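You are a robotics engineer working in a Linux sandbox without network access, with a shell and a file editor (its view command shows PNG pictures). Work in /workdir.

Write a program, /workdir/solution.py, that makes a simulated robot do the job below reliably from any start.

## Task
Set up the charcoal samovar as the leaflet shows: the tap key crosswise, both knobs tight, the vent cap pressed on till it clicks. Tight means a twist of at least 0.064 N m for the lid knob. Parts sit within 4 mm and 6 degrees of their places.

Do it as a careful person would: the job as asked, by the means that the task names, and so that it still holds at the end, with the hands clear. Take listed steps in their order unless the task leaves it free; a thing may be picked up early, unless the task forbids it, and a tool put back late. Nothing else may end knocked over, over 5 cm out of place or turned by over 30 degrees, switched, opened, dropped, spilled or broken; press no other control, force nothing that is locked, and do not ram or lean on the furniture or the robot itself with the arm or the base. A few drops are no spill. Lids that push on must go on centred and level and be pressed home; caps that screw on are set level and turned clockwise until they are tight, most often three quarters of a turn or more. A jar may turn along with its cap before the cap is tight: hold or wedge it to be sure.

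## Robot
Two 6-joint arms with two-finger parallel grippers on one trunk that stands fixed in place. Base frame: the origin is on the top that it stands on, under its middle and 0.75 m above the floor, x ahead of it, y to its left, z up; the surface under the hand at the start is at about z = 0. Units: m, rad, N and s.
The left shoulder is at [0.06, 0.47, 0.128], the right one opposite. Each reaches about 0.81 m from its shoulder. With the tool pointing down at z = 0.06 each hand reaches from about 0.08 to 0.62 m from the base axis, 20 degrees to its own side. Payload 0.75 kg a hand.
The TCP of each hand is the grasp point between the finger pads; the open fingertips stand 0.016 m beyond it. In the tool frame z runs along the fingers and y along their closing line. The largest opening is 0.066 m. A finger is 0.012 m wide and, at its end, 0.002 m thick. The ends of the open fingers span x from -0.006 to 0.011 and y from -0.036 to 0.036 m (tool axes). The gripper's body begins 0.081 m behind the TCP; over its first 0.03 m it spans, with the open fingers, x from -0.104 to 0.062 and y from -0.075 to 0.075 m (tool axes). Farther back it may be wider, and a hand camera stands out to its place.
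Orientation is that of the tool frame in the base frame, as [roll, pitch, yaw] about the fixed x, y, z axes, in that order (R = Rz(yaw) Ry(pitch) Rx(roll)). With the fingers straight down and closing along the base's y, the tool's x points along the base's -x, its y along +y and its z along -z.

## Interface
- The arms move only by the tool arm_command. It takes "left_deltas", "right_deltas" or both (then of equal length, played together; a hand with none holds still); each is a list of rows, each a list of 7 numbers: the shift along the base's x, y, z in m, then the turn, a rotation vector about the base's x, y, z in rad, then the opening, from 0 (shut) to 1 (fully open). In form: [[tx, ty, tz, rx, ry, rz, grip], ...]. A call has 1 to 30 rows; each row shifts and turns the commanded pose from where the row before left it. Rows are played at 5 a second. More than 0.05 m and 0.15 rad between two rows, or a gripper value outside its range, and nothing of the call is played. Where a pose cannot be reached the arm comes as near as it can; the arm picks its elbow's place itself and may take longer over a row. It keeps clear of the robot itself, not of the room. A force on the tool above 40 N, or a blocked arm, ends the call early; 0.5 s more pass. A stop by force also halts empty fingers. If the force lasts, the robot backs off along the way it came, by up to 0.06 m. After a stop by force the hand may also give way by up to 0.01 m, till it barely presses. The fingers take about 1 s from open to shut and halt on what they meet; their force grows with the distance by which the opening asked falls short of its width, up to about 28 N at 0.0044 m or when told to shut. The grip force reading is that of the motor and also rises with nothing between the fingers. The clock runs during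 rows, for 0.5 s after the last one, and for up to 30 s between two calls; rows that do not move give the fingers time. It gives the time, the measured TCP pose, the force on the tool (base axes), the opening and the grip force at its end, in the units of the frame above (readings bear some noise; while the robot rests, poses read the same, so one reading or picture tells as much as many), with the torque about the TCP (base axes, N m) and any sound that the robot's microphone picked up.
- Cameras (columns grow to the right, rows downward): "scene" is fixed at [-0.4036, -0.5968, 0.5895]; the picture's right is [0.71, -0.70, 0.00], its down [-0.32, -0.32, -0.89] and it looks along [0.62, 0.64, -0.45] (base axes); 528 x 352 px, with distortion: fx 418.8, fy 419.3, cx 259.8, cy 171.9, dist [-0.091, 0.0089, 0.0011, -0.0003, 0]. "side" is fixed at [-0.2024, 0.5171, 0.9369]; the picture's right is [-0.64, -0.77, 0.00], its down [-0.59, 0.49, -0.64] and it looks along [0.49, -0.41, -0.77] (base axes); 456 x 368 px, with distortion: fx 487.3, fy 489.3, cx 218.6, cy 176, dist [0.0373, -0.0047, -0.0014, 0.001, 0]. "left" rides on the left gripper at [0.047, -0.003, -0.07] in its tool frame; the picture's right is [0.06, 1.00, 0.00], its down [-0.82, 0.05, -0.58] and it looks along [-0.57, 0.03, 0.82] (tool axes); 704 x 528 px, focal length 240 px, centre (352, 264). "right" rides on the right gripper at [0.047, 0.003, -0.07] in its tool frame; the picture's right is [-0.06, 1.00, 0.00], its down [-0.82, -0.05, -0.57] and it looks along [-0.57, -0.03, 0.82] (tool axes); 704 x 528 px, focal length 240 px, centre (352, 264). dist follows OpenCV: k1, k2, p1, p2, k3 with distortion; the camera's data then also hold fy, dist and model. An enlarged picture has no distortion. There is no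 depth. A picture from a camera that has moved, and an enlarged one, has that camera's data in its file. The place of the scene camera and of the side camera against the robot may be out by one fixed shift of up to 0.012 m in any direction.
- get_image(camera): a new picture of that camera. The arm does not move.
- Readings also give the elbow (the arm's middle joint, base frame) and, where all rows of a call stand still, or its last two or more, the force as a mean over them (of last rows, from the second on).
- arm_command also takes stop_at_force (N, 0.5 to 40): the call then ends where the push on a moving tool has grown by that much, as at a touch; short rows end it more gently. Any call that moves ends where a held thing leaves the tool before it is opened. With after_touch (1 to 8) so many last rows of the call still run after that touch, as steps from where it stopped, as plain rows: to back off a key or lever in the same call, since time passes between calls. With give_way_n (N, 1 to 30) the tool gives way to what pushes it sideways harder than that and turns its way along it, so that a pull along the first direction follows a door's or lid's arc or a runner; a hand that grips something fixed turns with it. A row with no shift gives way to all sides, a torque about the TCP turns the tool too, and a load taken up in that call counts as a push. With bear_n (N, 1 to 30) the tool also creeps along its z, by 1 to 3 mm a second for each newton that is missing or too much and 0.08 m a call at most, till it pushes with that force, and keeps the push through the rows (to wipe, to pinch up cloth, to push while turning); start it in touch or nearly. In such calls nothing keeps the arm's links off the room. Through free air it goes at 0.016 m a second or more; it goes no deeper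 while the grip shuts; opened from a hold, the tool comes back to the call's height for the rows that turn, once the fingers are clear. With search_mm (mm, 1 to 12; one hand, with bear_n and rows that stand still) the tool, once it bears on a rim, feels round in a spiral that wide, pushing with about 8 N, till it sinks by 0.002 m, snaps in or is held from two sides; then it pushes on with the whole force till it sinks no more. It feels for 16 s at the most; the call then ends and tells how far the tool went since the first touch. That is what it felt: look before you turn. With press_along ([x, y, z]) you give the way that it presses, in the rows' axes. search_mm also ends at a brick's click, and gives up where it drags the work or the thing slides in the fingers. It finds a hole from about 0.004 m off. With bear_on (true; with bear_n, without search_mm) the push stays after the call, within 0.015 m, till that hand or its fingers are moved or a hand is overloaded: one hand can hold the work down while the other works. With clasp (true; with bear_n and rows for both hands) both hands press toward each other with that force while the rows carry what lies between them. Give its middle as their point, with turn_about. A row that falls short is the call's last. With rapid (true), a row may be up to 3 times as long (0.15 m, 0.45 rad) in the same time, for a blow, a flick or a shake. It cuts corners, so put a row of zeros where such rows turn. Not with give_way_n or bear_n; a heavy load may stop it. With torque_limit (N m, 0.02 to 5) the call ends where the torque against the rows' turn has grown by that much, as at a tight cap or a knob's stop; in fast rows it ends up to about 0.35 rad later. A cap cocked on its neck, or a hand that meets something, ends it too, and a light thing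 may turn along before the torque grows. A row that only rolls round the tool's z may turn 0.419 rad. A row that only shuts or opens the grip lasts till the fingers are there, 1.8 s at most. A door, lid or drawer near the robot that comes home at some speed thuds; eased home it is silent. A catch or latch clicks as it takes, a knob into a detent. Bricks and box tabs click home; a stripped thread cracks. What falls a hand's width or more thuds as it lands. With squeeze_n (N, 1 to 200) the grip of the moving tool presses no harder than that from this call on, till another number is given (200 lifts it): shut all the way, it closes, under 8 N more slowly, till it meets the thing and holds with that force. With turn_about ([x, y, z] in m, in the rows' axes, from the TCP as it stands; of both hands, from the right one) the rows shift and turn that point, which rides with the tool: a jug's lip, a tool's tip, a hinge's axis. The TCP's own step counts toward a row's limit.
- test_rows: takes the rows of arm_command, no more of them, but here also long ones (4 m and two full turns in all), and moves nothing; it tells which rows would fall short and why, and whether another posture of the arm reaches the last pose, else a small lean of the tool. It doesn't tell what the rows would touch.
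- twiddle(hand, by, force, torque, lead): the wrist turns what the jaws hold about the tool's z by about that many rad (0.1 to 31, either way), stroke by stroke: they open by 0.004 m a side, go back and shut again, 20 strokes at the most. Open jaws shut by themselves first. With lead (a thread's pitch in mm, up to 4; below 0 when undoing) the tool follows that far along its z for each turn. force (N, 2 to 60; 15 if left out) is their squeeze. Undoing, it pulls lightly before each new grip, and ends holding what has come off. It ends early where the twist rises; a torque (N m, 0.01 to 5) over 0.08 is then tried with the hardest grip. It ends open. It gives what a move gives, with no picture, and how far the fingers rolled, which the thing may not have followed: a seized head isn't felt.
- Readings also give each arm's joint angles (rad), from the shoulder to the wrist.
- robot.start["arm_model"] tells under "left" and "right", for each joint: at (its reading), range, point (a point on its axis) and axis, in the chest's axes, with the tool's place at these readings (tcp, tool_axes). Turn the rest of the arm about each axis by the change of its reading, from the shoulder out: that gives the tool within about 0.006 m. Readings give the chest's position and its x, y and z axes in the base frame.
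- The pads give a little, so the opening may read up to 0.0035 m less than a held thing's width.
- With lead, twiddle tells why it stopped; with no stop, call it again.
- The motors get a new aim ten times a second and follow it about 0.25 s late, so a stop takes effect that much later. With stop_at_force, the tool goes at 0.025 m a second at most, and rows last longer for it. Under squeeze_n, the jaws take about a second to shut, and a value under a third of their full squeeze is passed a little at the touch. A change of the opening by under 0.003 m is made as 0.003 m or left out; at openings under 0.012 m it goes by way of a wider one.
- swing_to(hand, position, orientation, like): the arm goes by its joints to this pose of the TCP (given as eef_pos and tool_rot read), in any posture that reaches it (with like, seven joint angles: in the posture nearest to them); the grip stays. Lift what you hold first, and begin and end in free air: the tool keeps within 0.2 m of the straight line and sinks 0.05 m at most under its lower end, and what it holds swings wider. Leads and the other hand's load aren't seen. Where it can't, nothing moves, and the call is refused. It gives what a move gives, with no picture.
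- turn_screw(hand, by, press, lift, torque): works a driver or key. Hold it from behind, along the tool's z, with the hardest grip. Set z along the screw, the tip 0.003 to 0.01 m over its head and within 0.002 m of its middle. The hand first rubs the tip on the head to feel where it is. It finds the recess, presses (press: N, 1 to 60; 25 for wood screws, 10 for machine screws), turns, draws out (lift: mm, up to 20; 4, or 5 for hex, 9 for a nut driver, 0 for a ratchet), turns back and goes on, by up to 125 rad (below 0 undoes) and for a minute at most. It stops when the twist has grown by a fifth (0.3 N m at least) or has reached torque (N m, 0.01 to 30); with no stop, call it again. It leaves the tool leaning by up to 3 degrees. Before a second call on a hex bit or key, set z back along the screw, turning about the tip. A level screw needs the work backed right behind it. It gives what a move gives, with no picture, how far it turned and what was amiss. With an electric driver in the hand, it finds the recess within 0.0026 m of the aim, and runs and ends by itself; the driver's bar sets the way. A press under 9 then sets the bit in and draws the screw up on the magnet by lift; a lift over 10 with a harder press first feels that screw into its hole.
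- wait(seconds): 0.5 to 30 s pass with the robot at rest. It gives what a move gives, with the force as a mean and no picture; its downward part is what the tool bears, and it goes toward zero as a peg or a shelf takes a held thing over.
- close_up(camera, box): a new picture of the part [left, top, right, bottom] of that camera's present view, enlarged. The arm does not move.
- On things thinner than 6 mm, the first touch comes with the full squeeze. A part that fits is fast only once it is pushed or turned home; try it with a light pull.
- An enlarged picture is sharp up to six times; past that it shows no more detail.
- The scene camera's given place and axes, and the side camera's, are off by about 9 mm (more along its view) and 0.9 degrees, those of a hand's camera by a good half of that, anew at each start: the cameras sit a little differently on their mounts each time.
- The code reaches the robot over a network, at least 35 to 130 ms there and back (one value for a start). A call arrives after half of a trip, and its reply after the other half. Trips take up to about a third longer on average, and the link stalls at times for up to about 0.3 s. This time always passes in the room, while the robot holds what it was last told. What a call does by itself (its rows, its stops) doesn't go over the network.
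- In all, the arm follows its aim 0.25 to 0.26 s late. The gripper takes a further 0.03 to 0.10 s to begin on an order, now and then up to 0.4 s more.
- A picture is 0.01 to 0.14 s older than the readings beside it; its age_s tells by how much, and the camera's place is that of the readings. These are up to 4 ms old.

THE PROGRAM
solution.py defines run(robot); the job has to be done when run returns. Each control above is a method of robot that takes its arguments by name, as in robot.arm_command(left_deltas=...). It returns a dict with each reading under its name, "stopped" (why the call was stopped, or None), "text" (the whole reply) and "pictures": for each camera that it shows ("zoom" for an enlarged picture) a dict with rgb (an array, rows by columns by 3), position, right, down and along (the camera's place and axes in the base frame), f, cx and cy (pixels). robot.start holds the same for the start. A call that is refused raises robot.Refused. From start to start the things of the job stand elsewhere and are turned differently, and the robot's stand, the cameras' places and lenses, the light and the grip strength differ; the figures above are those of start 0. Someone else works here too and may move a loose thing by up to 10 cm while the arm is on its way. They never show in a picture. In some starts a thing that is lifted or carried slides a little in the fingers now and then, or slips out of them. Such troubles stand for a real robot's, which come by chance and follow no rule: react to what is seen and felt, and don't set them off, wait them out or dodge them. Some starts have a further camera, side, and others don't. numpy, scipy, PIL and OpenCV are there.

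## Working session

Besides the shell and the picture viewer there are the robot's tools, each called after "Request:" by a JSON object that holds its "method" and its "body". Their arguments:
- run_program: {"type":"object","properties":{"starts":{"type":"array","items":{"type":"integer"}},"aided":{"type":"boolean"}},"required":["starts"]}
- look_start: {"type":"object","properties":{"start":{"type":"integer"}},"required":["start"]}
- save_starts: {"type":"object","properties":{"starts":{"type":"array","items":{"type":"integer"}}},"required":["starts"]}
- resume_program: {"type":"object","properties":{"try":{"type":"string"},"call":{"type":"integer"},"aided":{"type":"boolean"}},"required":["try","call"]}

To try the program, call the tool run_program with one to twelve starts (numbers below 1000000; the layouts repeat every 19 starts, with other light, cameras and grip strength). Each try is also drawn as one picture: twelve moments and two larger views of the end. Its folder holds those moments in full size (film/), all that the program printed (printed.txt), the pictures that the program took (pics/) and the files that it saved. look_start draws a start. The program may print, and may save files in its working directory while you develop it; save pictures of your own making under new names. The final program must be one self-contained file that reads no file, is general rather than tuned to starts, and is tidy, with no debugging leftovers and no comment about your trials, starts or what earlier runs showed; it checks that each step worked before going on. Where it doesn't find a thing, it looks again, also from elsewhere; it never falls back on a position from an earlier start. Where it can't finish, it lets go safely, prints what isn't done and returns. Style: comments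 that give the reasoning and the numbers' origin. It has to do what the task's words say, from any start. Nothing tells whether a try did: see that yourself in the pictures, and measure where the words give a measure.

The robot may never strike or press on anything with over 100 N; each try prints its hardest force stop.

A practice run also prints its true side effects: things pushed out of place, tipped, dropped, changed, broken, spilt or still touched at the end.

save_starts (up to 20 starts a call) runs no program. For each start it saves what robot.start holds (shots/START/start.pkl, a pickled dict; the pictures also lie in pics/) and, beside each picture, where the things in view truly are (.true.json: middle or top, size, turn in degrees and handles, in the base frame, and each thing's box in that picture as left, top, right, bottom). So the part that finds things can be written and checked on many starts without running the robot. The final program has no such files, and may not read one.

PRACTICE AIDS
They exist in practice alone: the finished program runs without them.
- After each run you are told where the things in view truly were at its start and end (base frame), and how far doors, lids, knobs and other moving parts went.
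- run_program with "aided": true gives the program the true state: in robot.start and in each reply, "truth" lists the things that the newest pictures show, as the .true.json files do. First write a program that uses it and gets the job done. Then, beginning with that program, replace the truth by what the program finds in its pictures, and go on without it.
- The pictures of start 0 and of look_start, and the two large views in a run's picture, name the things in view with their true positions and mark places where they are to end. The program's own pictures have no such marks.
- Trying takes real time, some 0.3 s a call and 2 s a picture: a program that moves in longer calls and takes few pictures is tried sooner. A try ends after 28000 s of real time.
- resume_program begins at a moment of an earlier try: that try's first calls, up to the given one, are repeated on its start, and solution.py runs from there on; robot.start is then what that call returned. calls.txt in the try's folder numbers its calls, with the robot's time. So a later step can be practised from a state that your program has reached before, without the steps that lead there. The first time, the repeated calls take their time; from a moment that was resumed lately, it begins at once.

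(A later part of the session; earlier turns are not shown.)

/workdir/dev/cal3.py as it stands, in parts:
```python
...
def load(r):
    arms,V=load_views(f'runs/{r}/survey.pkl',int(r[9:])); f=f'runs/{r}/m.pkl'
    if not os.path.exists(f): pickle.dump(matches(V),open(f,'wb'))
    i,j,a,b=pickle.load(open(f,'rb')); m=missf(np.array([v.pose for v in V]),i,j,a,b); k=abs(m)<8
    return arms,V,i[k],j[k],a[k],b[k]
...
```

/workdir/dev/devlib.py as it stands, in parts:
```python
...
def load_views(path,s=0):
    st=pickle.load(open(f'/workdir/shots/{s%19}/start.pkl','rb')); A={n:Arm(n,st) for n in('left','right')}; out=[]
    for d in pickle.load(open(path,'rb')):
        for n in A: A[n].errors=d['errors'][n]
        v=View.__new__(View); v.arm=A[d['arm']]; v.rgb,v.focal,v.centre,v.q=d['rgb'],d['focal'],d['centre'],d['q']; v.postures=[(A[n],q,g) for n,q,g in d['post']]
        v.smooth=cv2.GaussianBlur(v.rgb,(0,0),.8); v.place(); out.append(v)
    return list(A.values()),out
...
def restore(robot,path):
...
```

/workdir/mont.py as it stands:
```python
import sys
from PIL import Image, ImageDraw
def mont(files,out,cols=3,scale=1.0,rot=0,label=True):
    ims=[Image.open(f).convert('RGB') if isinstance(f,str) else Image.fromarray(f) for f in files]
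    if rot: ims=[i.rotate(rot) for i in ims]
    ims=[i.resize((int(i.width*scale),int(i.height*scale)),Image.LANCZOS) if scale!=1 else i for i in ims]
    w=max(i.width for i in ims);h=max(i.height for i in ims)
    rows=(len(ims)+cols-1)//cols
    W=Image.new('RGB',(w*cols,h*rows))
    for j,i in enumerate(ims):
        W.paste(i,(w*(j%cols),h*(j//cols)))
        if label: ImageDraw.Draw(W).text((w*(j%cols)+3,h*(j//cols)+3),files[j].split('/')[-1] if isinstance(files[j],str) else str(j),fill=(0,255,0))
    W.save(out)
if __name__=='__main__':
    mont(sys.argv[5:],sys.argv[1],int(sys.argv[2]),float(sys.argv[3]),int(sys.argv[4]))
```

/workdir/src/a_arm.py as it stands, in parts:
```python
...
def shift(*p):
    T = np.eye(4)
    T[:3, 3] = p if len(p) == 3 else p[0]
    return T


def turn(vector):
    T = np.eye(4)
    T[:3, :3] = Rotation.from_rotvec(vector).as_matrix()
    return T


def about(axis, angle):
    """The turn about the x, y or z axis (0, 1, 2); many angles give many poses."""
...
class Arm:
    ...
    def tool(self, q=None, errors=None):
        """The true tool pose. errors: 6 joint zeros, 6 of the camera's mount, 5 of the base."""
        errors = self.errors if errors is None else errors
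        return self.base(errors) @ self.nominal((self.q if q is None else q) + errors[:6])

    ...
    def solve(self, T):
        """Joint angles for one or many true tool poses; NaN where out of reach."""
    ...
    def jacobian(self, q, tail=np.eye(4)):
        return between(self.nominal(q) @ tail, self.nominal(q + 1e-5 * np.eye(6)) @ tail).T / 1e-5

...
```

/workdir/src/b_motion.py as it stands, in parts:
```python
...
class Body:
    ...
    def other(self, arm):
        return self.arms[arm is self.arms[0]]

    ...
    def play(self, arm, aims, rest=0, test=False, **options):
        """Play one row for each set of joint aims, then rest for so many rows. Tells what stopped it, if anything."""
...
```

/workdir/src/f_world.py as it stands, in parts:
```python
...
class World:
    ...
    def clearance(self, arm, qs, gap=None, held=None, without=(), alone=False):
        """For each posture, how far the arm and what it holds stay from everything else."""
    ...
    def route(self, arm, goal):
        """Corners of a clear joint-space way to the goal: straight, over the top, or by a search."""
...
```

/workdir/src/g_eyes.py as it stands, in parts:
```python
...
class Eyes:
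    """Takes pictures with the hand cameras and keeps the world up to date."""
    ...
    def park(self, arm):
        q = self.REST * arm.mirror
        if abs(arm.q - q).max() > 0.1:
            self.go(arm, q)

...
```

```bash
cd /workdir; grep -v stroke runs/035_start1/printed.txt | cut -c1-170 | head -60; cat dev/show.py dev/draw.py
```

```text
Done: find the parts
saved s1 at call 166 t 265.5
tap key left True 1.04 lean 0.0 [66. 66.]
 sight tap key [ 0.   0.1 -0.3  2.5  3.2  0.7] 0.77
 at [ 0.5  0.8  1.2 -4.6  1.1 -1.1]
 gap 34.3
 locate tap key [ 0.6 -1.7  1.2  1.3  0.1 14.5] 0.71 base 0.71
 hover [ -0.3  -0.5  -0.  -13.   -1.3  -1. ]
 down False [ -0.    1.4  -7.7 -49.5  -6.1  -2.3]
 locate tap key [ -1.8   1.7  -0.   31.5  15.7 -17.7] 0.86 base 0.79
 miss [  -0.5    0.6    7.7   39.5 -122.3 3111.5]
 locate tap key [-0.8  1.1  0.7 24.4 71.5 -0.5] 0.49 base 0.2
 hover [ 0.3  0.3  0.  -3.  10.7 -2.6]
 down False [ -0.4   0.1 -14.8  28.1  19.3   3.5]
 locate tap key [ -5.3  -3.6   4.1 -64.8 105.9  -7. ] 0.76 base 0.25
 miss [  -4.7   -3.9   19.9  148.6  112.7 3127.1]
 locate tap key [-0.5  1.5 -0.6 -7.   1.8 10.2] 0.54 base 0.33
 hover [-0.  -0.  -1.3 -0.3 -2.6 -4.6]
 down False [  0.6   1.  -17.4  17.9   1.6   1.8]
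 locate tap key [ 0.   0.1  1.4 52.9 -3.8 -5.4] 0.85 base 0.22
 miss [   0.5   -1.1   21.1   -3.2  -70.9 3135.9]
Mishap: the tap key doesn't go in
review [-15.4  -2.2   5.4 -12.6 -16.6   6.3] 0.41
Mishap: no grasp takes the tap key to its place
review [-4.6  0.6 -0.2  3.9 20.6 -1.9] 0.46
Mishap: no grasp takes the tap key to its place
review [-0.   0.1 -0.4 -0.6 -1.1 -1.4] 0.47
Mishap: no grasp takes the tap key to its place
review [-0.1  0.  -0.1  0.9  1.5 -0.1] 0.46
Mishap: no grasp takes the tap key to its place
review [-0.1 -0.6  0.5 -1.7  0.7 -0.9] 0.48
Mishap: no grasp takes the tap key to its place
Not done: put the tap key in crosswise; put the ring lid on; screw the first knob tight; screw the second knob tight; set the ring lid straight; press the vent cap on; pu
import sys; sys.path.insert(0,'/workdir/dev')
from draw import *
run=sys.argv[1]; ims=[]
for k in sys.argv[4:]:
    arms,V=load_views(f'{run}/k{k}.pkl'); T,P=pickle.load(open(f'{run}/k{k}t.pkl','rb')); T=[proto(n).at(p,n) for n,p in T]
    for v,p in zip(V,P): v.pose=p; v.eye=p[:3,3]; ims.append(overlay(v,T) if sys.argv[3]!='0' else v.rgb)
mont(ims,'v/a.png',int(sys.argv[2]),min(1,2.2/int(sys.argv[2])))
from devlib import *
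sys.path.insert(0,'/workdir')
from mont import mont
def overlay(v,things,others=(),col=(0,255,0),hands=False,up=1,sp=None):
    im=v.rgb.copy()
    if up!=1: im=cv2.resize(im,None,fx=up,fy=up,interpolation=cv2.INTER_CUBIC)
    for t in things:
        eye=apply(inv(t.pose),v.eye); sc=v.project(t.middle)[1]*up
        P=apply(t.pose,np.vstack([s.edges(eye,sp or min(9/sc,.005))[0] for s in t.solids])); P=P[v.sees(P,[*things,*others])]
        for u in (v.project(P)[0]+.5)*up-.5: cv2.circle(im,tuple(np.rint(u*16).astype(int)),14,col,-1,cv2.LINE_AA,4)
    if hands:
        for t in v.arms:
            P=apply(t.pose,t.skin(.002)); u,s=v.project(P)
            for u in (u[v.shows(u)&(s<v.focal/.01)]+.5)*up-.5: cv2.circle(im,tuple(np.rint(u*16).astype(int)),14,(255,0,255),-1,cv2.LINE_AA,4)
    return im
def side(v,t,ra,rb,res=.1,grid=5,over=True):
    """rectify on the plane through the thing's axis that faces the camera (mm)"""
    e=apply(inv(t.pose),v.eye); a=unit(np.array([-e[1],e[0],0]))
    u=np.arange(ra[0],ra[1],res); w=np.arange(rb[1],rb[0],-res)
    P=apply(t.pose,(u[None,:,None]*a+w[:,None,None]*UP)*MM); im=cv2.remap(v.rgb,v.project(P)[0].astype(np.float32),None,cv2.INTER_CUBIC)
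    ov=im.copy()
    for g in np.arange(np.ceil(ra[0]/grid),ra[1]/grid)*grid:
        k=int(round((g-ra[0])/res)); cv2.line(ov,(k,0),(k,len(w)),(0,255,255),1); cv2.putText(im,'%d'%g,(k+1,10),0,.35,(0,255,0))
    for g in np.arange(np.ceil(rb[0]/grid),rb[1]/grid)*grid:
        k=int(round((rb[1]-g)/res)); cv2.line(ov,(0,k),(len(u),k),(0,255,255),1); cv2.putText(im,'%d'%g,(1,k-1),0,.35,(0,255,0))
    return cv2.addWeighted(im,.75,ov,.25,0)
def plane(v,pose,a,bb,ra,rb,res=.2,grid=10):
    u=np.arange(ra[0],ra[1],res); w=np.arange(rb[1],rb[0],-res)
    P=apply(pose,(u[None,:,None]*np.array(a)+w[:,None,None]*np.array(bb))*MM); im=cv2.remap(v.rgb,v.project(P)[0].astype(np.float32),None,cv2.INTER_CUBIC); ov=im.copy()
    for g in np.arange(np.ceil(ra[0]/grid),ra[1]/grid)*grid:
        k=int(round((g-ra[0])/res)); cv2.line(ov,(k,0),(k,len(w)),(0,255,255),1); cv2.putText(im,'%d'%g,(k+1,10),0,.35,(0,255,0))
    for g in np.arange(np.ceil(rb[0]/grid),rb[1]/grid)*grid:
        k=int(round((rb[1]-g)/res)); cv2.line(ov,(0,k),(len(u),k),(0,255,255),1); cv2.putText(im,'%d'%g,(1,k-1),0,.35,(0,255,0))
    return cv2.addWeighted(im,.75,ov,.25,0)
```

```bash
cd /workdir; for r in 035_start1 035_start4; do ls -la --time-style=full-iso runs/$r | head -30; ls runs/$r/pics | wc -l; done; nproc; head -5 runs/035_start4/calls.txt; awk '{print $2,$3,$4}' runs/035_start4/calls.txt | cut -c1-30 | tail -3
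```

```text
total 17952
drwxr-xr-x  4 agent agent    4096 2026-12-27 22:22:30.150767401 +0000 .
drwxr-xr-x 50 agent agent    4096 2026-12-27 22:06:36.702727186 +0000 ..
-rw-r--r--  1 agent agent   14644 1970-01-01 00:00:00.000000000 +0000 calls.txt
drwxr-xr-x  2 agent agent    4096 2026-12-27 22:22:30.082767398 +0000 film
-rw-r--r--  1 agent agent 1548666 1970-01-01 00:00:00.000000000 +0000 film.png
-rw-r--r--  1 agent agent 3346909 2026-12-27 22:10:10.341258464 +0000 k1.pkl
-rw-r--r--  1 agent agent     952 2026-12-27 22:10:10.342110735 +0000 k1t.pkl
-rw-r--r--  1 agent agent 2231450 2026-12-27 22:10:28.829913339 +0000 k2.pkl
-rw-r--r--  1 agent agent     792 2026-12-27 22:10:28.830912229 +0000 k2t.pkl
-rw-r--r--  1 agent agent 3346909 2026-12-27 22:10:55.228979471 +0000 k3.pkl
-rw-r--r--  1 agent agent     952 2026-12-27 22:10:55.230509322 +0000 k3t.pkl
-rw-r--r--  1 agent agent 2231450 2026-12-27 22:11:24.286494634 +0000 k4.pkl
-rw-r--r--  1 agent agent     792 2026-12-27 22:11:24.287174705 +0000 k4t.pkl
-rw-r--r--  1 agent agent 3346909 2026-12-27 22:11:42.687878556 +0000 k5.pkl
-rw-r--r--  1 agent agent     952 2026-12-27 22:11:42.688660366 +0000 k5t.pkl
-rw-r--r--  1 agent agent 2231450 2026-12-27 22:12:01.575353865 +0000 k6.pkl
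-rw-r--r--  1 agent agent     792 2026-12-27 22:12:01.576116446 +0000 k6t.pkl
drwxr-xr-x  2 agent agent   12288 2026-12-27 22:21:10.493559342 +0000 pics
-rw-r--r--  1 agent agent    1770 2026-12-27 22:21:56.954766001 +0000 printed.txt
-rw-r--r--  1 agent agent    6868 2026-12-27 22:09:30.141525411 +0000 s1.state
-rw-r--r--  1 agent agent      67 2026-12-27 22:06:36.563051768 +0000 solution.py
344
total 93324
drwxr-xr-x  4 agent agent    4096 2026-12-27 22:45:48.898826398 +0000 .
drwxr-xr-x 50 agent agent    4096 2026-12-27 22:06:36.702727186 +0000 ..
-rw-r--r--  1 agent agent   35337 1970-01-01 00:00:00.000000000 +0000 calls.txt
drwxr-xr-x  2 agent agent    4096 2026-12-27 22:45:48.778826393 +0000 film
-rw-r--r--  1 agent agent 1461597 1970-01-01 00:00:00.000000000 +0000 film.png
-rw-r--r--  1 agent agent 3346909 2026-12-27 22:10:24.253366045 +0000 k1.pkl
-rw-r--r--  1 agent agent 3346909 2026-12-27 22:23:43.656396982 +0000 k10.pkl
-rw-r--r--  1 agent agent     956 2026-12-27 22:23:43.657347573 +0000 k10t.pkl
-rw-r--r--  1 agent agent 3346909 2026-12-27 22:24:30.907974419 +0000 k11.pkl
-rw-r--r--  1 agent agent     957 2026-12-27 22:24:30.909138680 +0000 k11t.pkl
-rw-r--r--  1 agent agent 2231450 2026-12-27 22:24:59.349951943 +0000 k12.pkl
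-rw-r--r--  1 agent agent     797 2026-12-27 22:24:59.350718793 +0000 k12t.pkl
-rw-r--r--  1 agent agent 3346909 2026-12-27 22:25:19.768390367 +0000 k13.pkl
-rw-r--r--  1 agent agent     957 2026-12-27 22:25:19.769224548 +0000 k13t.pkl
-rw-r--r--  1 agent agent 3346909 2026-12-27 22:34:37.363245250 +0000 k14.pkl
-rw-r--r--  1 agent agent     957 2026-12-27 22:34:37.364114510 +0000 k14t.pkl
-rw-r--r--  1 agent agent 3346909 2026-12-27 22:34:57.614558864 +0000 k15.pkl
-rw-r--r--  1 agent agent     953 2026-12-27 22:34:57.615577275 +0000 k15t.pkl
-rw-r--r--  1 agent agent 3346909 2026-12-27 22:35:37.899768589 +0000 k16.pkl
-rw-r--r--  1 agent agent     953 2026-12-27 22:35:37.901245160 +0000 k16t.pkl
-rw-r--r--  1 agent agent 3346909 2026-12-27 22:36:20.596807728 +0000 k17.pkl
-rw-r--r--  1 agent agent     954 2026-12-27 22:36:20.597635899 +0000 k17t.pkl
-rw-r--r--  1 agent agent 2231450 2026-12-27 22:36:44.872512941 +0000 k18.pkl
-rw-r--r--  1 agent agent     794 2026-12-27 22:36:44.873218842 +0000 k18t.pkl
-rw-r--r--  1 agent agent 3346909 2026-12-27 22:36:58.937887612 +0000 k19.pkl
-rw-r--r--  1 agent agent     954 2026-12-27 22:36:58.938873332 +0000 k19t.pkl
-rw-r--r--  1 agent agent     952 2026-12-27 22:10:24.255069166 +0000 k1t.pkl
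-rw-r--r--  1 agent agent 2231450 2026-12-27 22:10:59.045575790 +0000 k2.pkl
-rw-r--r--  1 agent agent 3346909 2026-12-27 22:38:54.307408690 +0000 k20.pkl
364
2
1 0.8 s swing_to
2 1.0 s test_rows
3 3.6 s arm_command
4 4.5 s swing_to
5 4.6 s test_rows
2554.2 s close_up
2555.0 s test_rows
2559.9 s arm_command
```

```bash
cd /workdir; grep stroke runs/035_start4/printed.txt | cut -c1-120 | head -50; sed -n 430,470p runs/035_start4/calls.txt | tr '\n' ';'
```

```text
  stroke 477 1.59 0.02 False [ 0.7 -0.4  0.5] [ 0.2 -1.9 -0.3] 0.41 23.4
  stroke 486 1.59 0.01 False [-0.7 -0.6 -1.8] [-0.4 -1.6 -1.7] 0.66 23.4
  stroke 495 1.59 0.03 False [-0.7 -1.3 -1.2] [-1.3 -2.6 -1.6] 0.51 23.4
  stroke 506 1.59 0.04 False [-0.3 -0.9 -1.4] [ 0.5 -1.3 -1.6] 0.97 23.4
  stroke 515 1.6 0.03 False [ 0.1 -0.2 -1.4] [ 1.2 -0.7 -2.3] 1.07 23.4
  stroke 527 1.59 0.02 False [-1.4 -1.7 -1.3] [-0.9 -2.8 -1.6] 0.76 23.4
  stroke 535 1.59 0.01 False [-1.2 -0.2 -1.5] [ 0.3 -0.6 -2. ] 0.8 23.4
  stroke 543 1.59 0.06 False [-1.5 -0.4 -1.6] [-0.5 -1.  -2.4] 0.93 23.4
  stroke 553 1.59 0.06 False [ 0.4 -1.  -1.4] [ 0.7 -0.9 -2.1] 0.86 23.4
  stroke 567 1.59 0.05 False [-0.7 -0.3 -2.2] [ 0.4 -0.9 -2.3] 0.8 23.4
  stroke 575 1.58 0.03 False [-0.2 -0.1 -2.4] [ 0.7 -0.8 -3.1] 1.01 23.4
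  stroke 586 1.59 0.04 False [ 0.5 -0.1 -3.8] [ 1.3 -1.1 -4.2] 0.76 23.4
  stroke 596 1.59 0.08 False [-0.2 -0.6 -2.2] [-0.1 -2.1 -2.8] 0.75 23.2
  stroke 605 1.59 0.05 False [-1.  -1.6 -0.4] [-0.7 -2.2 -1.7] 0.49 23.4
  stroke 613 1.58 0.02 False [-1.3 -0.4 -1.3] [-1.2 -1.7 -1.7] 0.7 23.4
  stroke 623 1.24 -0.15 True [-0.9 -1.  -1.1] [-1.2 -1.2 -1.1] 0.73 23.4
  stroke 631 0.19 -0.18 True [ 0.2 -0.2 -1.6] [ 0.3  0.1 -1.9] 0.23 23.2
  stroke 778 1.7 0.05 False [-0.4 -0.5 -0.6] [-1.5 -0.1 -2.1] 4.19 23.5
  stroke 785 1.7 0.01 False [0.7 0.  2.1] [-1.8 -0.2  0.4] 4.37 23.5
  stroke 792 1.7 0.08 False [ 0.9 -0.8 -0.7] [-3.  -1.7 -3.9] 3.7 23.5
  stroke 799 1.7 0.04 False [ 1.2 -2.4 -1.7] [-0.1 -1.5 -3.7] 4.18 23.2
  stroke 811 1.7 0.07 False [0.3 0.2 2.3] [-2.4  1.2  1. ] 4.37 23.5
  stroke 825 1.7 0.07 False [-2.3  1.   3.3] [-3.7  1.4 -0.9] 5.14 23.5
  stroke 836 1.7 0.06 False [-1.5  0.9 -2.3] [-2.6  1.  -4.3] 5.84 23.4
  stroke 844 1.7 0.06 False [-1.5  0.7 -3.7] [-1.5  1.1 -5.7] 6.18 23.5
  stroke 853 1.7 0.04 False [-1.   0.2 -3. ] [-1.7  0.7 -4.6] 6.47 23.5
  stroke 867 1.7 0.0 False [-1.   0.2 -4.5] [-2.4  0.7 -6.2] 6.09 23.4
  stroke 875 1.7 0.03 False [-0.4  0.5 -2.8] [-2.2  0.8 -4.7] 6.13 23.7
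  stroke 884 1.7 0.04 False [ 0.5 -0.2 -0.5] [-1.7 -0.3 -2.3] 5.08 23.5
  stroke 891 1.7 0.07 False [-0.  -0.1 -1.3] [-1.3  0.2 -3.1] 5.01 23.5
  stroke 898 1.7 0.01 False [-0.7  0.4 -0.2] [-1.1  0.8 -2. ] 4.87 23.7
  stroke 910 1.02 -0.08 True [-0.3 -1.   1.8] [-3.1 -0.7  0.3] 5.0 23.4
  stroke 922 0.44 -0.07 True [-1.1 -0.5  0.7] [-1.7  0.3 -0.3] 4.99 23.4
430 720.2 s test_rows;431 724.6 s arm_command;432 724.7 s close_up;433 726.4 s test_rows;434 731.4 s arm_command;435 731.5 s close_up;436 732.1 s test_rows;437 735.0 s arm_command;438 737.6 s arm_command;439 737.8 s test_rows;440 744.4 s arm_command;441 744.6 s test_rows;442 745.4 s arm_command;443 746.6 s arm_command;444 747.9 s arm_command;445 749.1 s arm_command;446 750.4 s arm_command;447 751.6 s arm_command;448 751.8 s close_up;449 753.5 s arm_command;450 755.0 s arm_command;451 756.2 s arm_command;452 757.4 s arm_command;453 758.7 s arm_command;454 761.0 s arm_command;455 762.4 s arm_command;456 762.5 s test_rows;457 766.4 s arm_command;458 767.8 s arm_command;459 769.0 s arm_command;460 770.3 s arm_command;461 771.5 s arm_command;462 772.8 s arm_command;463 774.0 s arm_command;464 775.5 s arm_command;465 775.6 s close_up;466 777.3 s arm_command;467 778.5 s arm_command;468 779.8 s arm_command;469 781.0 s arm_command;470 782.3 s arm_command;
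```

```bash
cd /workdir; cat > /tmp/ls_k.py <<'E'
import sys,pickle,glob,numpy as np
np.set_printoptions(precision=1,suppress=True,linewidth=200)
run=sys.argv[1]
n=len(glob.glob(run+'/k*t.pkl'))
for k in range(1,n+1):
    T,P=pickle.load(open(f'{run}/k{k}t.pkl','rb'))
    print(k,len(P),*[f"{n} {p[:3,3]*1e3} tilt {np.degrees(p[:2,2])} yaw {np.degrees(np.arctan2(p[1,0],p[0,0])):.1f} |" for n,p in T])
E
python3 /tmp/ls_k.py runs/035_start4; cat mont.py | head -20
```

```text
1 3 samovar [362.7 -22.5   9.4] tilt [-0.2 -0.1] yaw 0.3 | tap key [242.3 -23.4 131.5] tilt [-0.7  1.7] yaw 0.4 |
2 2 samovar [361.4 -23.   10.5] tilt [-0.3 -0.5] yaw 0.4 | tap key [240.3 -24.  102. ] tilt [ 1.5 -2.5] yaw 0.4 |
3 3 samovar [363.6 -22.2  11.1] tilt [-0.8 -0.3] yaw 0.7 | tap key [242.2 -24.3 101.2] tilt [-0.3 -0.5] yaw 0.1 |
4 3 samovar [362.3 -19.    9.2] tilt [-0.4 -1.1] yaw 0.7 | ring lid [362.  -24.  241.9] tilt [-0.3 -0.5] yaw -1.4 |
5 2 samovar [362.4 -19.3   9.2] tilt [-0.4 -0.8] yaw 0.7 | ring lid [361.1 -23.5 188.9] tilt [-0.2 -0.2] yaw 2.1 |
6 3 samovar [361.6 -21.4   9.2] tilt [-0.1 -0.1] yaw 0.5 | ring lid [361.6 -22.4 188.3] tilt [-0.4  0.1] yaw 2.0 |
7 3 ring lid [361.3 -22.9 188.7] tilt [-0.1 -0.9] yaw 2.0 | first knob [363.2 -77.2 218.3] tilt [0.8 0.3] yaw -44.6 |
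8 2 ring lid [361.1 -21.3 189.4] tilt [ 0.  -0.8] yaw 2.0 | first knob [364.  -75.5 203.6] tilt [-1.7  1.4] yaw -44.7 |
9 3 ring lid [360.6 -21.4 188.5] tilt [-0.1 -0.5] yaw 2.1 | first knob [363.6 -75.3 202.5] tilt [-0.5 -0.3] yaw -44.6 |
10 3 ring lid [361.  -22.3 188.3] tilt [-0.2 -0.3] yaw 3.3 | first knob [365.3 -76.  199.2] tilt [-0.6 -0.3] yaw -44.6 |
11 3 ring lid [360.8 -21.5 188.5] tilt [-0.6 -0.8] yaw 4.7 | second knob [356.9  31.5 216.2] tilt [0.6 0.5] yaw 75.6 |
12 2 ring lid [360.5 -21.5 188.8] tilt [-0.2 -0.1] yaw 4.8 | second knob [357.4  32.5 203.3] tilt [0.3 0.5] yaw 76.4 |
13 3 ring lid [360.6 -22.9 188.6] tilt [-0.2 -0. ] yaw 4.8 | second knob [357.9  31.  203. ] tilt [-0.5  0.1] yaw 76.4 |
14 3 ring lid [361.4 -22.5 188.5] tilt [-0.2  0. ] yaw 2.3 | second knob [356.9  31.4 199.6] tilt [-0.9 -0.2] yaw 76.4 |
15 3 samovar [364.2 -22.1   9.3] tilt [-0.9 -0.1] yaw 0.3 | ring lid [360.9 -21.9 188.4] tilt [-0.2  0.2] yaw 5.3 |
16 3 samovar [361.7 -21.8   9.9] tilt [-0.1 -0.1] yaw -0.1 | ring lid [359.6 -22.2 188.1] tilt [-0.7  0. ] yaw 1.0 |
17 3 ring lid [359.8 -23.2 188.7] tilt [-0.6  0.1] yaw 0.6 | vent cap [306.5 -22.7 216.4] tilt [-1.6  1.5] yaw -15.7 |
18 2 ring lid [360.2 -22.5 188.4] tilt [-0.4 -0.1] yaw 0.4 | vent cap [309.4 -20.7 201.6] tilt [ 4.1 -2.6] yaw -16.3 |
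19 3 ring lid [360.6 -21.1 188.2] tilt [-0.1  0. ] yaw 0.4 | vent cap [308.6 -20.9 200.4] tilt [-0.4 -0.1] yaw -16.4 |
20 3 samovar [360.8 -18.2   9.4] tilt [-0.1 -1.2] yaw 0.1 | crown [362.4 -21.6 251.4] tilt [ 0.4 -1.2] yaw -75.2 |
21 2 samovar [362.4 -18.5  11.7] tilt [-0.4 -0.5] yaw 0.1 | crown [361.4 -24.  217.6] tilt [-0.3 -0.4] yaw -74.7 |
22 3 samovar [362.6 -19.4  12.4] tilt [-0.4 -0.5] yaw 0.1 | crown [364.5 -22.7 250.7] tilt [-2.7  1.3] yaw -74.8 |
23 2 samovar [361.8 -21.7  13.6] tilt [-0.1 -0.2] yaw 0.7 | crown [360.7 -23.1 218. ] tilt [ 0.1 -0.4] yaw -75.1 |
24 3 samovar [364.6 -20.3  12.7] tilt [-1.  -0.3] yaw 0.8 | crown [361.1 -22.2 217.5] tilt [-0.1 -0.5] yaw -75.1 |
25 3 crown [361.1 -22.9 217.4] tilt [-0.1  1. ] yaw -75.1 | teapot [360.2 -22.4 263. ] tilt [0.1 0.6] yaw 0.6 |
26 2 crown [361.6 -23.2 217.4] tilt [-0.6  1.2] yaw -75.1 | teapot [361.6 -20.7 250.5] tilt [-0.6  1.6] yaw 0.4 |
27 3 crown [361.9 -21.9 216.3] tilt [-0.9  0.9] yaw -75.1 | teapot [362.8 -20.7 248.8] tilt [-0.2  0.4] yaw 0.6 |
28 3 teapot [362.4 -21.4 249.8] tilt [-0.2  0.4] yaw 0.2 | teapot lid [359.6 -18.1 327.3] tilt [-0.3  0.1] yaw 46.0 |
29 2 teapot [362.6 -21.3 250.2] tilt [-0.3  0.4] yaw 0.7 | teapot lid [363.4 -19.7 318.2] tilt [-0.2 -0.5] yaw 45.6 |
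30 3 teapot [362.7 -23.1 250.5] tilt [-0.1  0.4] yaw 1.2 | teapot lid [363.4 -23.7 318. ] tilt [ 0.1 -0.2] yaw 45.6 |
31 3 samovar [364.3 -23.2  10.9] tilt [-0.9  0.1] yaw 0.4 | tap key [242.8 -24.1 100.7] tilt [-0.3 -0.2] yaw -0.3 |
import sys
from PIL import Image, ImageDraw
def mont(files,out,cols=3,scale=1.0,rot=0,label=True):
    ims=[Image.open(f).convert('RGB') if isinstance(f,str) else Image.fromarray(f) for f in files]
    if rot: ims=[i.rotate(rot) for i in ims]
    ims=[i.resize((int(i.width*scale),int(i.height*scale)),Image.LANCZOS) if scale!=1 else i for i in ims]
    w=max(i.width for i in ims);h=max(i.height for i in ims)
    rows=(len(ims)+cols-1)//cols
    W=Image.new('RGB',(w*cols,h*rows))
    for j,i in enumerate(ims):
        W.paste(i,(w*(j%cols),h*(j//cols)))
        if label: ImageDraw.Draw(W).text((w*(j%cols)+3,h*(j//cols)+3),files[j].split('/')[-1] if isinstance(files[j],str) else str(j),fill=(0,255,0))
    W.save(out)
if __name__=='__main__':
    mont(sys.argv[5:],sys.argv[1],int(sys.argv[2]),float(sys.argv[3]),int(sys.argv[4]))
```

```bash
cd /workdir; export OMP_NUM_THREADS=1; python3 dev/show.py runs/035_start4 3 1 20 21 24
```

```text
(no output)
```

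View /workdir/v/a.png

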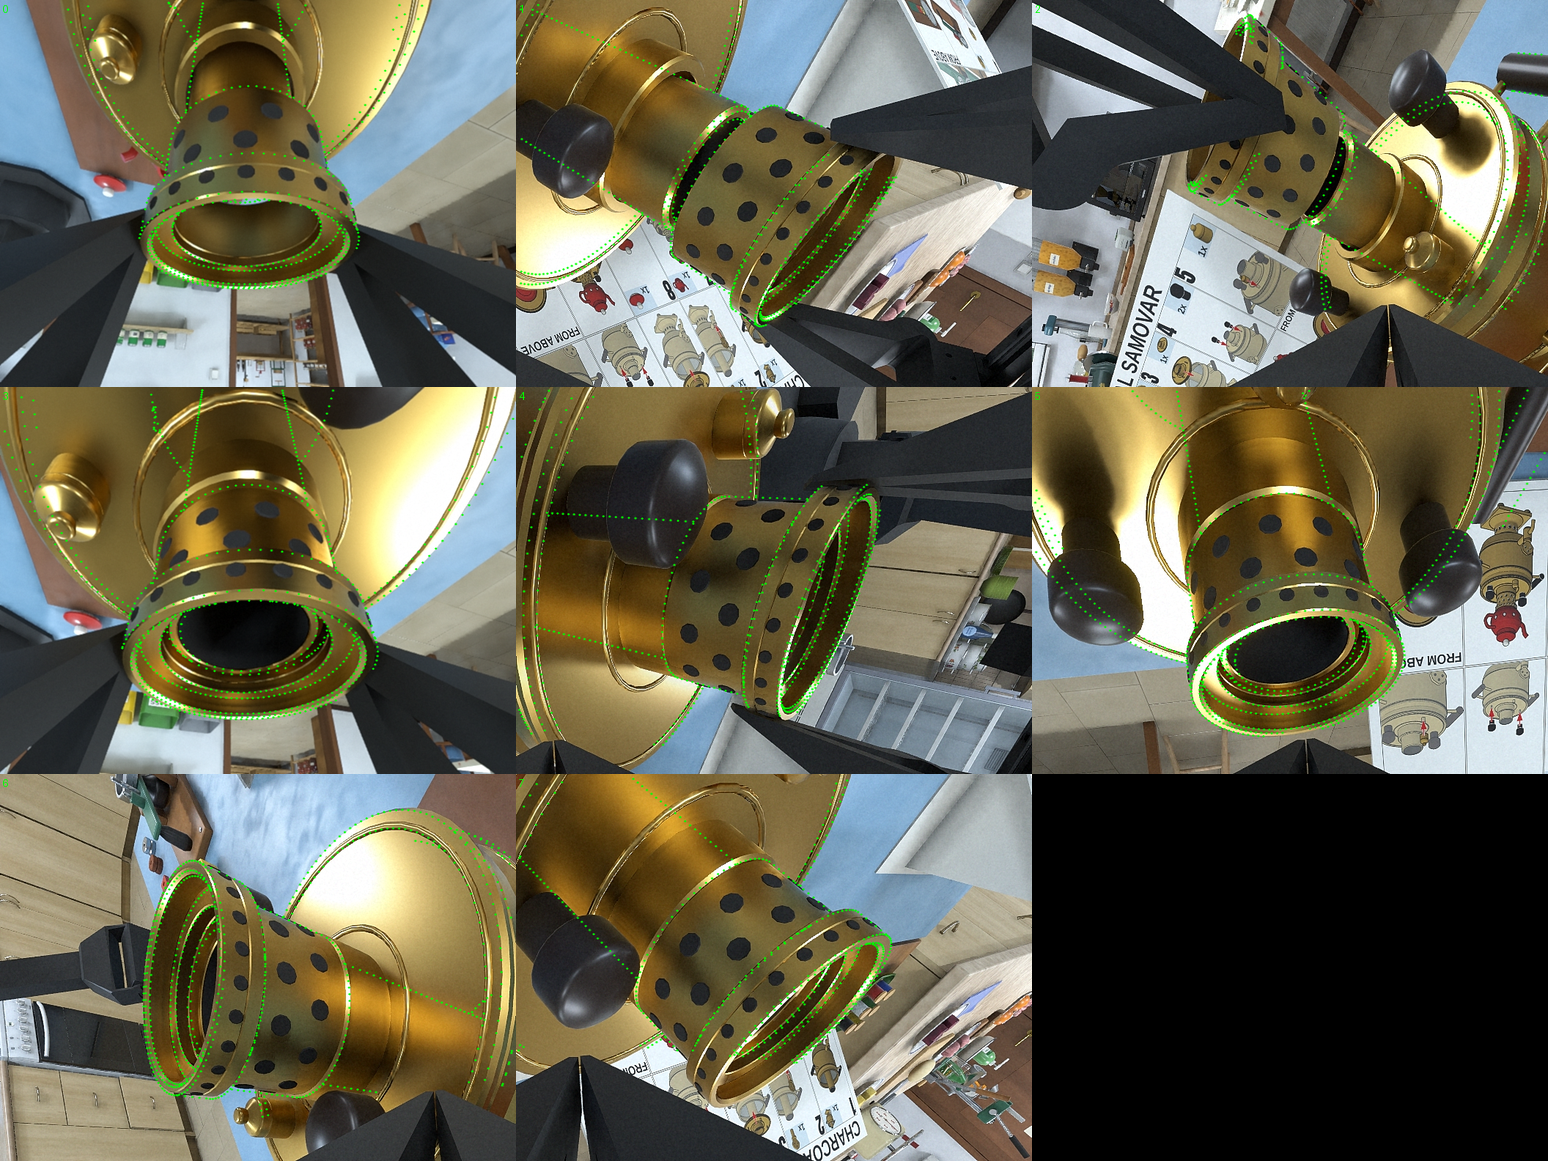

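```bash
cd /workdir; export OMP_NUM_THREADS=1; python3 dev/show.py runs/035_start4 3 1 28 29 30
```

```text
(no output)
```

View /workdir/v/a.png

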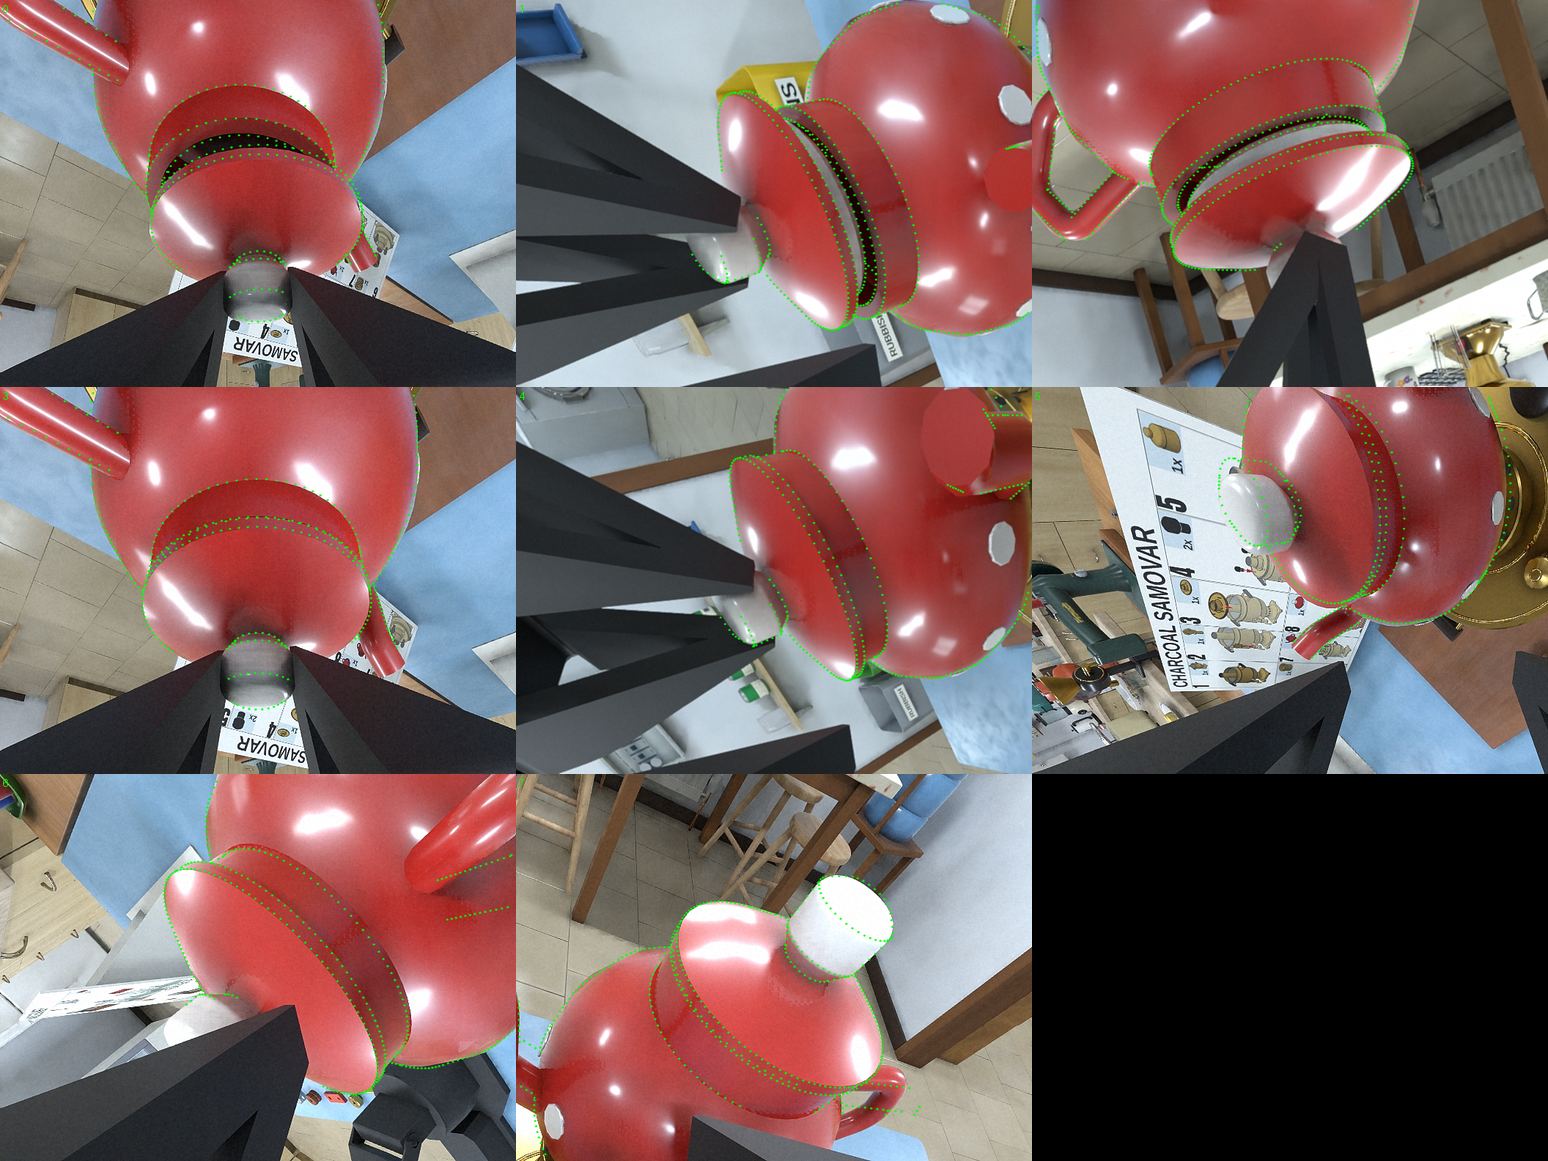

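```bash
cd /workdir; export OMP_NUM_THREADS=1; cat > /tmp/t1.py <<'E'
import sys; sys.path.insert(0,'/workdir/dev')
from draw import *
run='runs/035_start4'
b,w,_=restore(None,run+'/s10.state')
arms,V=load_views(run+'/k30.pkl',4)
arm=b.arms[1]
for v in V: print(v.arm.name,v.q,v.postures[0][2],arm.tool(v.q)[:3,3]*1e3, w.clearance(arm,v.q,v.postures[0][2])*1e3)
for a,c in ((0,1),(1,2)):
    qs=np.linspace(V[a].q,V[c].q,40); print(np.round(w.clearance(arm,qs,.048)*1e3).astype(int))
    arm.q=V[a].q; arm.gap=.048; p=w.route(arm,V[c].q); print(len(p),np.array(p))
    pp=[V[a].q,*p]
    for x,y in zip(pp,pp[1:]): print(np.round(w.clearance(arm,np.linspace(x,y,60),.048)*1e3).astype(int))
E
python3 /tmp/t1.py; sed -n 1435,1452p runs/035_start4/calls.txt; ls runs/035_start4/film
```

```text
right [ 1.21  0.27  0.91 -0.32  1.5  -1.17] 0.0484 [292.41 -20.88 347.24] [25.]
right [ 0.74  0.12  1.21  0.47  1.35 -2.01] 0.0484 [348.05 -84.62 340.13] [15.5]
right [ 1.46  0.68  0.6  -1.13  1.73 -2.35] 0.0484 [295.28  26.22 320.58] [23.47]
[25 23 21 19 16 14 12 10  8  6  5  3  2  1  0 -1 -2 -3 -3 -4 -4 -4 -4 -4 -4 -4 -3 -2 -2 -1  0  2  3  4  6  8  9 11 13 15]
2 [[ 0.74  0.28  0.68  0.46  1.67 -1.84]
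 [ 0.74  0.12  1.21  0.47  1.35 -2.01]]
[25 25 25 24 24 23 23 23 23 23 23 22 21 20 19 19 18 18 17 17 17 17 17 18 18 19 19 20 21 22 22 24 25 25 25 25 25 25 25 25 25 25 25 25 25 25 25 25 25 25 25 25 25 25 25 25 25 25 25 25]
[25 25 25 25 25 25 25 25 25 25 25 25 25 25 25 25 25 25 25 25 25 25 25 25 25 25 25 25 25 25 25 25 25 25 25 25 25 25 25 25 25 25 25 25 25 25 25 25 24 23 22 21 20 19 19 19 18 18 17 15]
[ 15   9   3  -2  -2  -2  -3  -6 -11 -15 -19 -22 -25 -29 -30 -30 -30 -29 -29 -28 -28 -27 -24 -21 -23 -26 -27 -28 -29 -28 -27 -23 -20 -16 -11  -5   1   8  16  24]
3 [[ 0.91  0.1   0.76 -0.18  1.71 -2.15]
 [ 1.54  0.54  0.73 -0.8   1.47 -1.91]
 [ 1.46  0.68  0.6  -1.13  1.73 -2.35]]
[15 17 19 20 21 21 23 24 25 25 25 25 25 25 25 25 25 25 25 25 25 25 25 25 25 25 25 25 25 25 25 25 25 25 25 25 25 25 25 25 25 25 25 25 25 25 25 25 25 25 25 25 25 25 25 25 25 25 25 25]
[25 25 25 25 25 25 25 25 25 25 25 25 25 25 25 25 25 25 25 25 25 25 25 25 25 25 25 25 25 25 25 25 25 25 25 25 25 25 25 25 25 25 25 25 25 25 25 25 25 25 25 25 25 25 25 25 25 25 25 25]
[25 25 25 25 25 25 25 25 25 25 25 25 25 25 25 25 25 25 25 25 25 25 25 25 25 25 25 25 25 25 25 25 25 25 25 25 25 25 25 25 25 25 25 25 25 25 25 25 25 25 25 25 25 25 25 25 25 25 24 24]
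1435 2502.3 s test_rows
1436 2506.3 s arm_command
1437 2506.4 s close_up
1438 2506.6 s test_rows
1439 2510.4 s arm_command
1440 2512.3 s arm_command
1441 2513.9 s arm_command
1442 2515.5 s arm_command
1443 2517.0 s test_rows
1444 2520.4 s arm_command
1445 2520.6 s close_up
1446 2522.0 s test_rows
1447 2524.4 s arm_command
1448 2524.6 s close_up
1449 2526.2 s test_rows
1450 2530.8 s arm_command
1451 2530.9 s close_up
1452 2532.2 s test_rows
00_0s.png
01_59s.png
02_114s.png
03_242s.png
04_387s.png
05_593s.png
06_864s.png
07_1072s.png
08_1322s.png
09_1717s.png
10_2112s.png
11_2560s.png
```

```bash
cd /workdir; cat > solution.py <<'E'
import sys; sys.path.insert(0,'/workdir/dev')
from devlib import *
def run(robot):
    b,w,_=restore(robot,'/workdir/runs/035_start4/s1.state'); e=Eyes(b,w); D=[]
    rnd=np.random.default_rng(1)
    for arm in b.arms:
        e.park(b.other(arm)); n=0
        while n<36:
            p=[rnd.uniform(.1,.42),rnd.uniform(-.15,.3)*np.sign(arm.shoulder[1]),rnd.uniform(.08,.38)]
            q=arm.solve(shift(p)@turn([*rnd.normal(0,.4,2),0])@about(2,rnd.uniform(-3,3))@DOWN)
            if not np.isfinite(q).all() or w.clearance(arm,q)[0]<.024: continue
            qs=np.linspace(arm.q,q,20)
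            if w.clearance(arm,qs).min()<.024: continue
            a0=arm.aim.copy(); q0=arm.q.copy()
            e.go(arm,q,rest=2); q1=arm.q.copy(); n+=1
            b.play(arm,[arm.aim],rest=4)
            D.append((arm.name,a0,q0,arm.aim.copy(),q1,arm.q.copy()))
    pickle.dump(D,open('sag.pkl','wb'))
E
cat > /tmp/mon.sh <<'E'
while true; do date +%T; ps -eo pid,pcpu,rss,cmd --sort=-pcpu | head -8 | cut -c1-120; free -m | sed -n 2p; sleep 60; done
E
(setsid nohup bash /tmp/mon.sh > /tmp/mon.log 2>&1 &)
```

```text
(no output)
```

Request:
{"method": "resume_program", "body": {"try": "035_start4", "call": 168}}

```text
start 4: the program ran to its end; ended at 708 s after 230 calls; force stops 0; side effects: none; picture: runs/036_start4/film.png
truly, at the start (base frame, m): tap key middle [0.235, 0.176, 0.039], turned 144.0 degrees; ring lid middle [0.369, 0.284, 0.023], turned 173.0 degrees; samovar crown middle [0.22, 0.27, 0.028], turned -40.0 degrees; small teapot middle [0.34, -0.208, 0.046], turned 6.0 degrees; small teapot lid middle [0.224, -0.348, 0.021], turned -38.0 degrees; lid knob middle [0.215, -0.12, 0.024], turned -90.0 degrees; lid knob middle [0.215, -0.18, 0.024], turned -90.0 degrees; steam vent cap middle [0.182, -0.24, 0.017], turned -147.0 degrees; charcoal samovar middle [0.319, -0.025, 0.125], turned -90.0 degrees; tea board middle [0.325, -0.025, 0.017], turned -90.0 degrees; charcoal samovar leaflet middle [0.594, 0.291, 0.133], turned -89.0 degrees
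truly, at the end (base frame, m): tap key middle [0.235, 0.176, 0.039], turned 144.0 degrees; ring lid middle [0.369, 0.284, 0.023], turned 173.0 degrees; samovar crown middle [0.22, 0.27, 0.028], turned -40.0 degrees; small teapot middle [0.34, -0.208, 0.046], turned 6.0 degrees; small teapot lid middle [0.224, -0.348, 0.021], turned -38.0 degrees; lid knob middle [0.215, -0.12, 0.024], turned -90.0 degrees; lid knob middle [0.215, -0.18, 0.024], turned -90.0 degrees; steam vent cap middle [0.182, -0.24, 0.017], turned -147.0 degrees; charcoal samovar middle [0.319, -0.025, 0.125], turned -90.0 degrees; tea board middle [0.325, -0.025, 0.017], turned -90.0 degrees; scrap tray middle [0.085, 0.645, 0.014], turned -90.0 degrees; charcoal samovar leaflet middle [0.594, 0.291, 0.133], turned -89.0 degrees
```

```bash
cd /workdir; export OMP_NUM_THREADS=1; cat /tmp/mon.log | head -30; cat > /tmp/t2.py <<'E'
import sys; sys.path.insert(0,'/workdir/dev')
from devlib import *
b,w,_=restore(None,'runs/035_start4/s1.state')
D=pickle.load(open('runs/036_start4/sag.pkl','rb')); A={a.name:a for a in b.arms}
np.set_printoptions(precision=1)
for name in A:
  arm=A[name]; d=[x for x in D if x[0]==name]
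  a0,q0,a1,q1,q2=[np.array([x[k] for x in d]) for k in range(1,6)]
  e=(q2-a1)*1e3; s=np.sign(q1-q0)*(abs(q1-q0)>.03)
  # gravity-like loads: 1 N at the wrist, 1 N at hand middle
  Jh=np.array([arm.jacobian(q,shift(0,0,-.12))[2] for q in q1]); Jw=np.array([arm.jacobian(q,shift(0,0,-arm.hand))[2] for q in q1])
  print(name,'creep',np.abs(q2-q1).mean(0)*1e3)
  for j in range(6):
    X=np.c_[-s[:,j],Jh[:,j],np.ones(len(e))]; ok=s[:,j]!=0
    c=np.linalg.lstsq(X[ok],e[ok,j],rcond=1e-4)[0]; print(j+1,'band,sag,const',c,'rms',np.std(e[ok,j]),'->',np.std(e[ok,j]-X[ok]@c).round(1),'max',abs(e[ok,j]-X[ok]@c).max().round(1))
  o=np.argsort(Jh[:,1]); print(np.c_[Jh[o,1]*100,s[o,1],e[o,1],Jh[o,2]*100,s[o,2],e[o,2]][::2])
E
python3 /tmp/t2.py
```

```text
bash: line 194: setsid: command not found
left creep [0.4 0.5 1.3 0.4 0.6 0.5]
1 band,sag,const [ 2.8  0.  -1.3] rms 3.159098815570062 -> 1.4 max 3.3
2 band,sag,const [ 14.7 -58.9  -6. ] rms 14.0520471687838 -> 3.6 max 8.2
3 band,sag,const [ 6.7 -4.8  7.2] rms 7.924038810526498 -> 4.1 max 12.6
4 band,sag,const [   2.1 -115.8    0.7] rms 5.434730849199896 -> 2.0 max 4.4
5 band,sag,const [  2.2 -39.   -2.2] rms 4.056496472389045 -> 3.3 max 9.1
6 band,sag,const [ 2.5  0.  -4.8] rms 3.9629890109655936 -> 3.1 max 9.4
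[[-53.7   1.    9.  -32.8  -1.   10.2]
 [-49.3   1.    8.1 -32.3  -1.   12.3]
 [-48.1  -1.   39.8 -31.9   1.    6.7]
 [-46.8   1.    9.8 -30.4  -1.    5.4]
 [-45.5   1.    2.7 -27.6  -1.   18.2]
 [-43.4  -0.   37.5 -31.   -1.   12.8]
 [-42.1  -1.   38.3 -29.    1.   -1.5]
 [-40.9   1.    2.3 -27.3  -1.   14.7]
 [-39.9  -1.   35.  -28.1  -1.   12.9]
 [-38.2   1.    2.  -28.3  -1.   16. ]
 [-34.5  -1.   30.7 -28.4   1.    3.9]
 [-32.9   1.    0.9 -27.4  -1.   14.6]
 [-31.3  -1.   25.7 -25.9   1.    2. ]
 [-30.    1.    2.4 -26.8  -1.   13.3]
 [-29.2  -1.   21.9 -33.4   1.    3.6]
 [-28.4   1.    1.3 -30.   -1.   15.4]
 [-26.3  -1.   25.7 -29.7   0.    0. ]
 [-20.6  -1.   13.9 -24.2   1.    2.7]]
right creep [0.3 0.8 1.5 0.4 0.8 0.4]
1 band,sag,const [ 2.1  0.  -2.9] rms 2.9756200250712133 -> 2.1 max 4.7
2 band,sag,const [ 16.9 -59.   -6.7] rms 14.409634355892397 -> 3.8 max 8.5
3 band,sag,const [  7.3 -65.5 -12. ] rms 8.759975019714753 -> 4.2 max 12.9
4 band,sag,const [   1.8 -103.4    1.1] rms 5.267977674887593 -> 3.5 max 8.9
5 band,sag,const [ 3.1 -4.6 -0.1] rms 4.846210202604736 -> 3.7 max 10.0
6 band,sag,const [ 3.2  0.  -3. ] rms 4.883650303351384 -> 3.7 max 7.5
[[-50.7   1.   -1.4 -30.7  -1.   26. ]
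 [-47.8   1.   -0.1 -29.6  -1.   21.5]
 [-44.8   1.   11.4 -26.1  -1.   -0.5]
 [-42.5   1.    0.7 -28.5  -1.   13.8]
 [-41.8   1.    0.4 -26.8  -1.   16.7]
 [-40.8   1.    4.1 -30.2  -1.   12.9]
 [-39.3  -0.   35.8 -27.5   1.   -1.3]
 [-38.    0.    2.4 -27.1  -1.   12. ]
 [-36.8  -1.   31.8 -28.    1.    1.1]
 [-36.3   1.   -1.3 -30.1  -1.   14.3]
 [-35.7  -0.   35.4 -25.3   1.   -3.8]
 [-35.3   1.   -0.6 -27.3  -1.   14.6]
 [-32.1  -1.   29.1 -28.7  -1.   10.4]
 [-30.8  -1.   33.1 -29.   -1.    7.1]
 [-30.2  -1.   24.3 -26.7   1.    3.2]
 [-29.3  -1.   30.3 -25.    1.   -5.7]
 [-24.8  -1.   26.4 -28.    0.   -0.6]
 [-22.1  -1.   17.4 -32.2   1.    0.7]]
```

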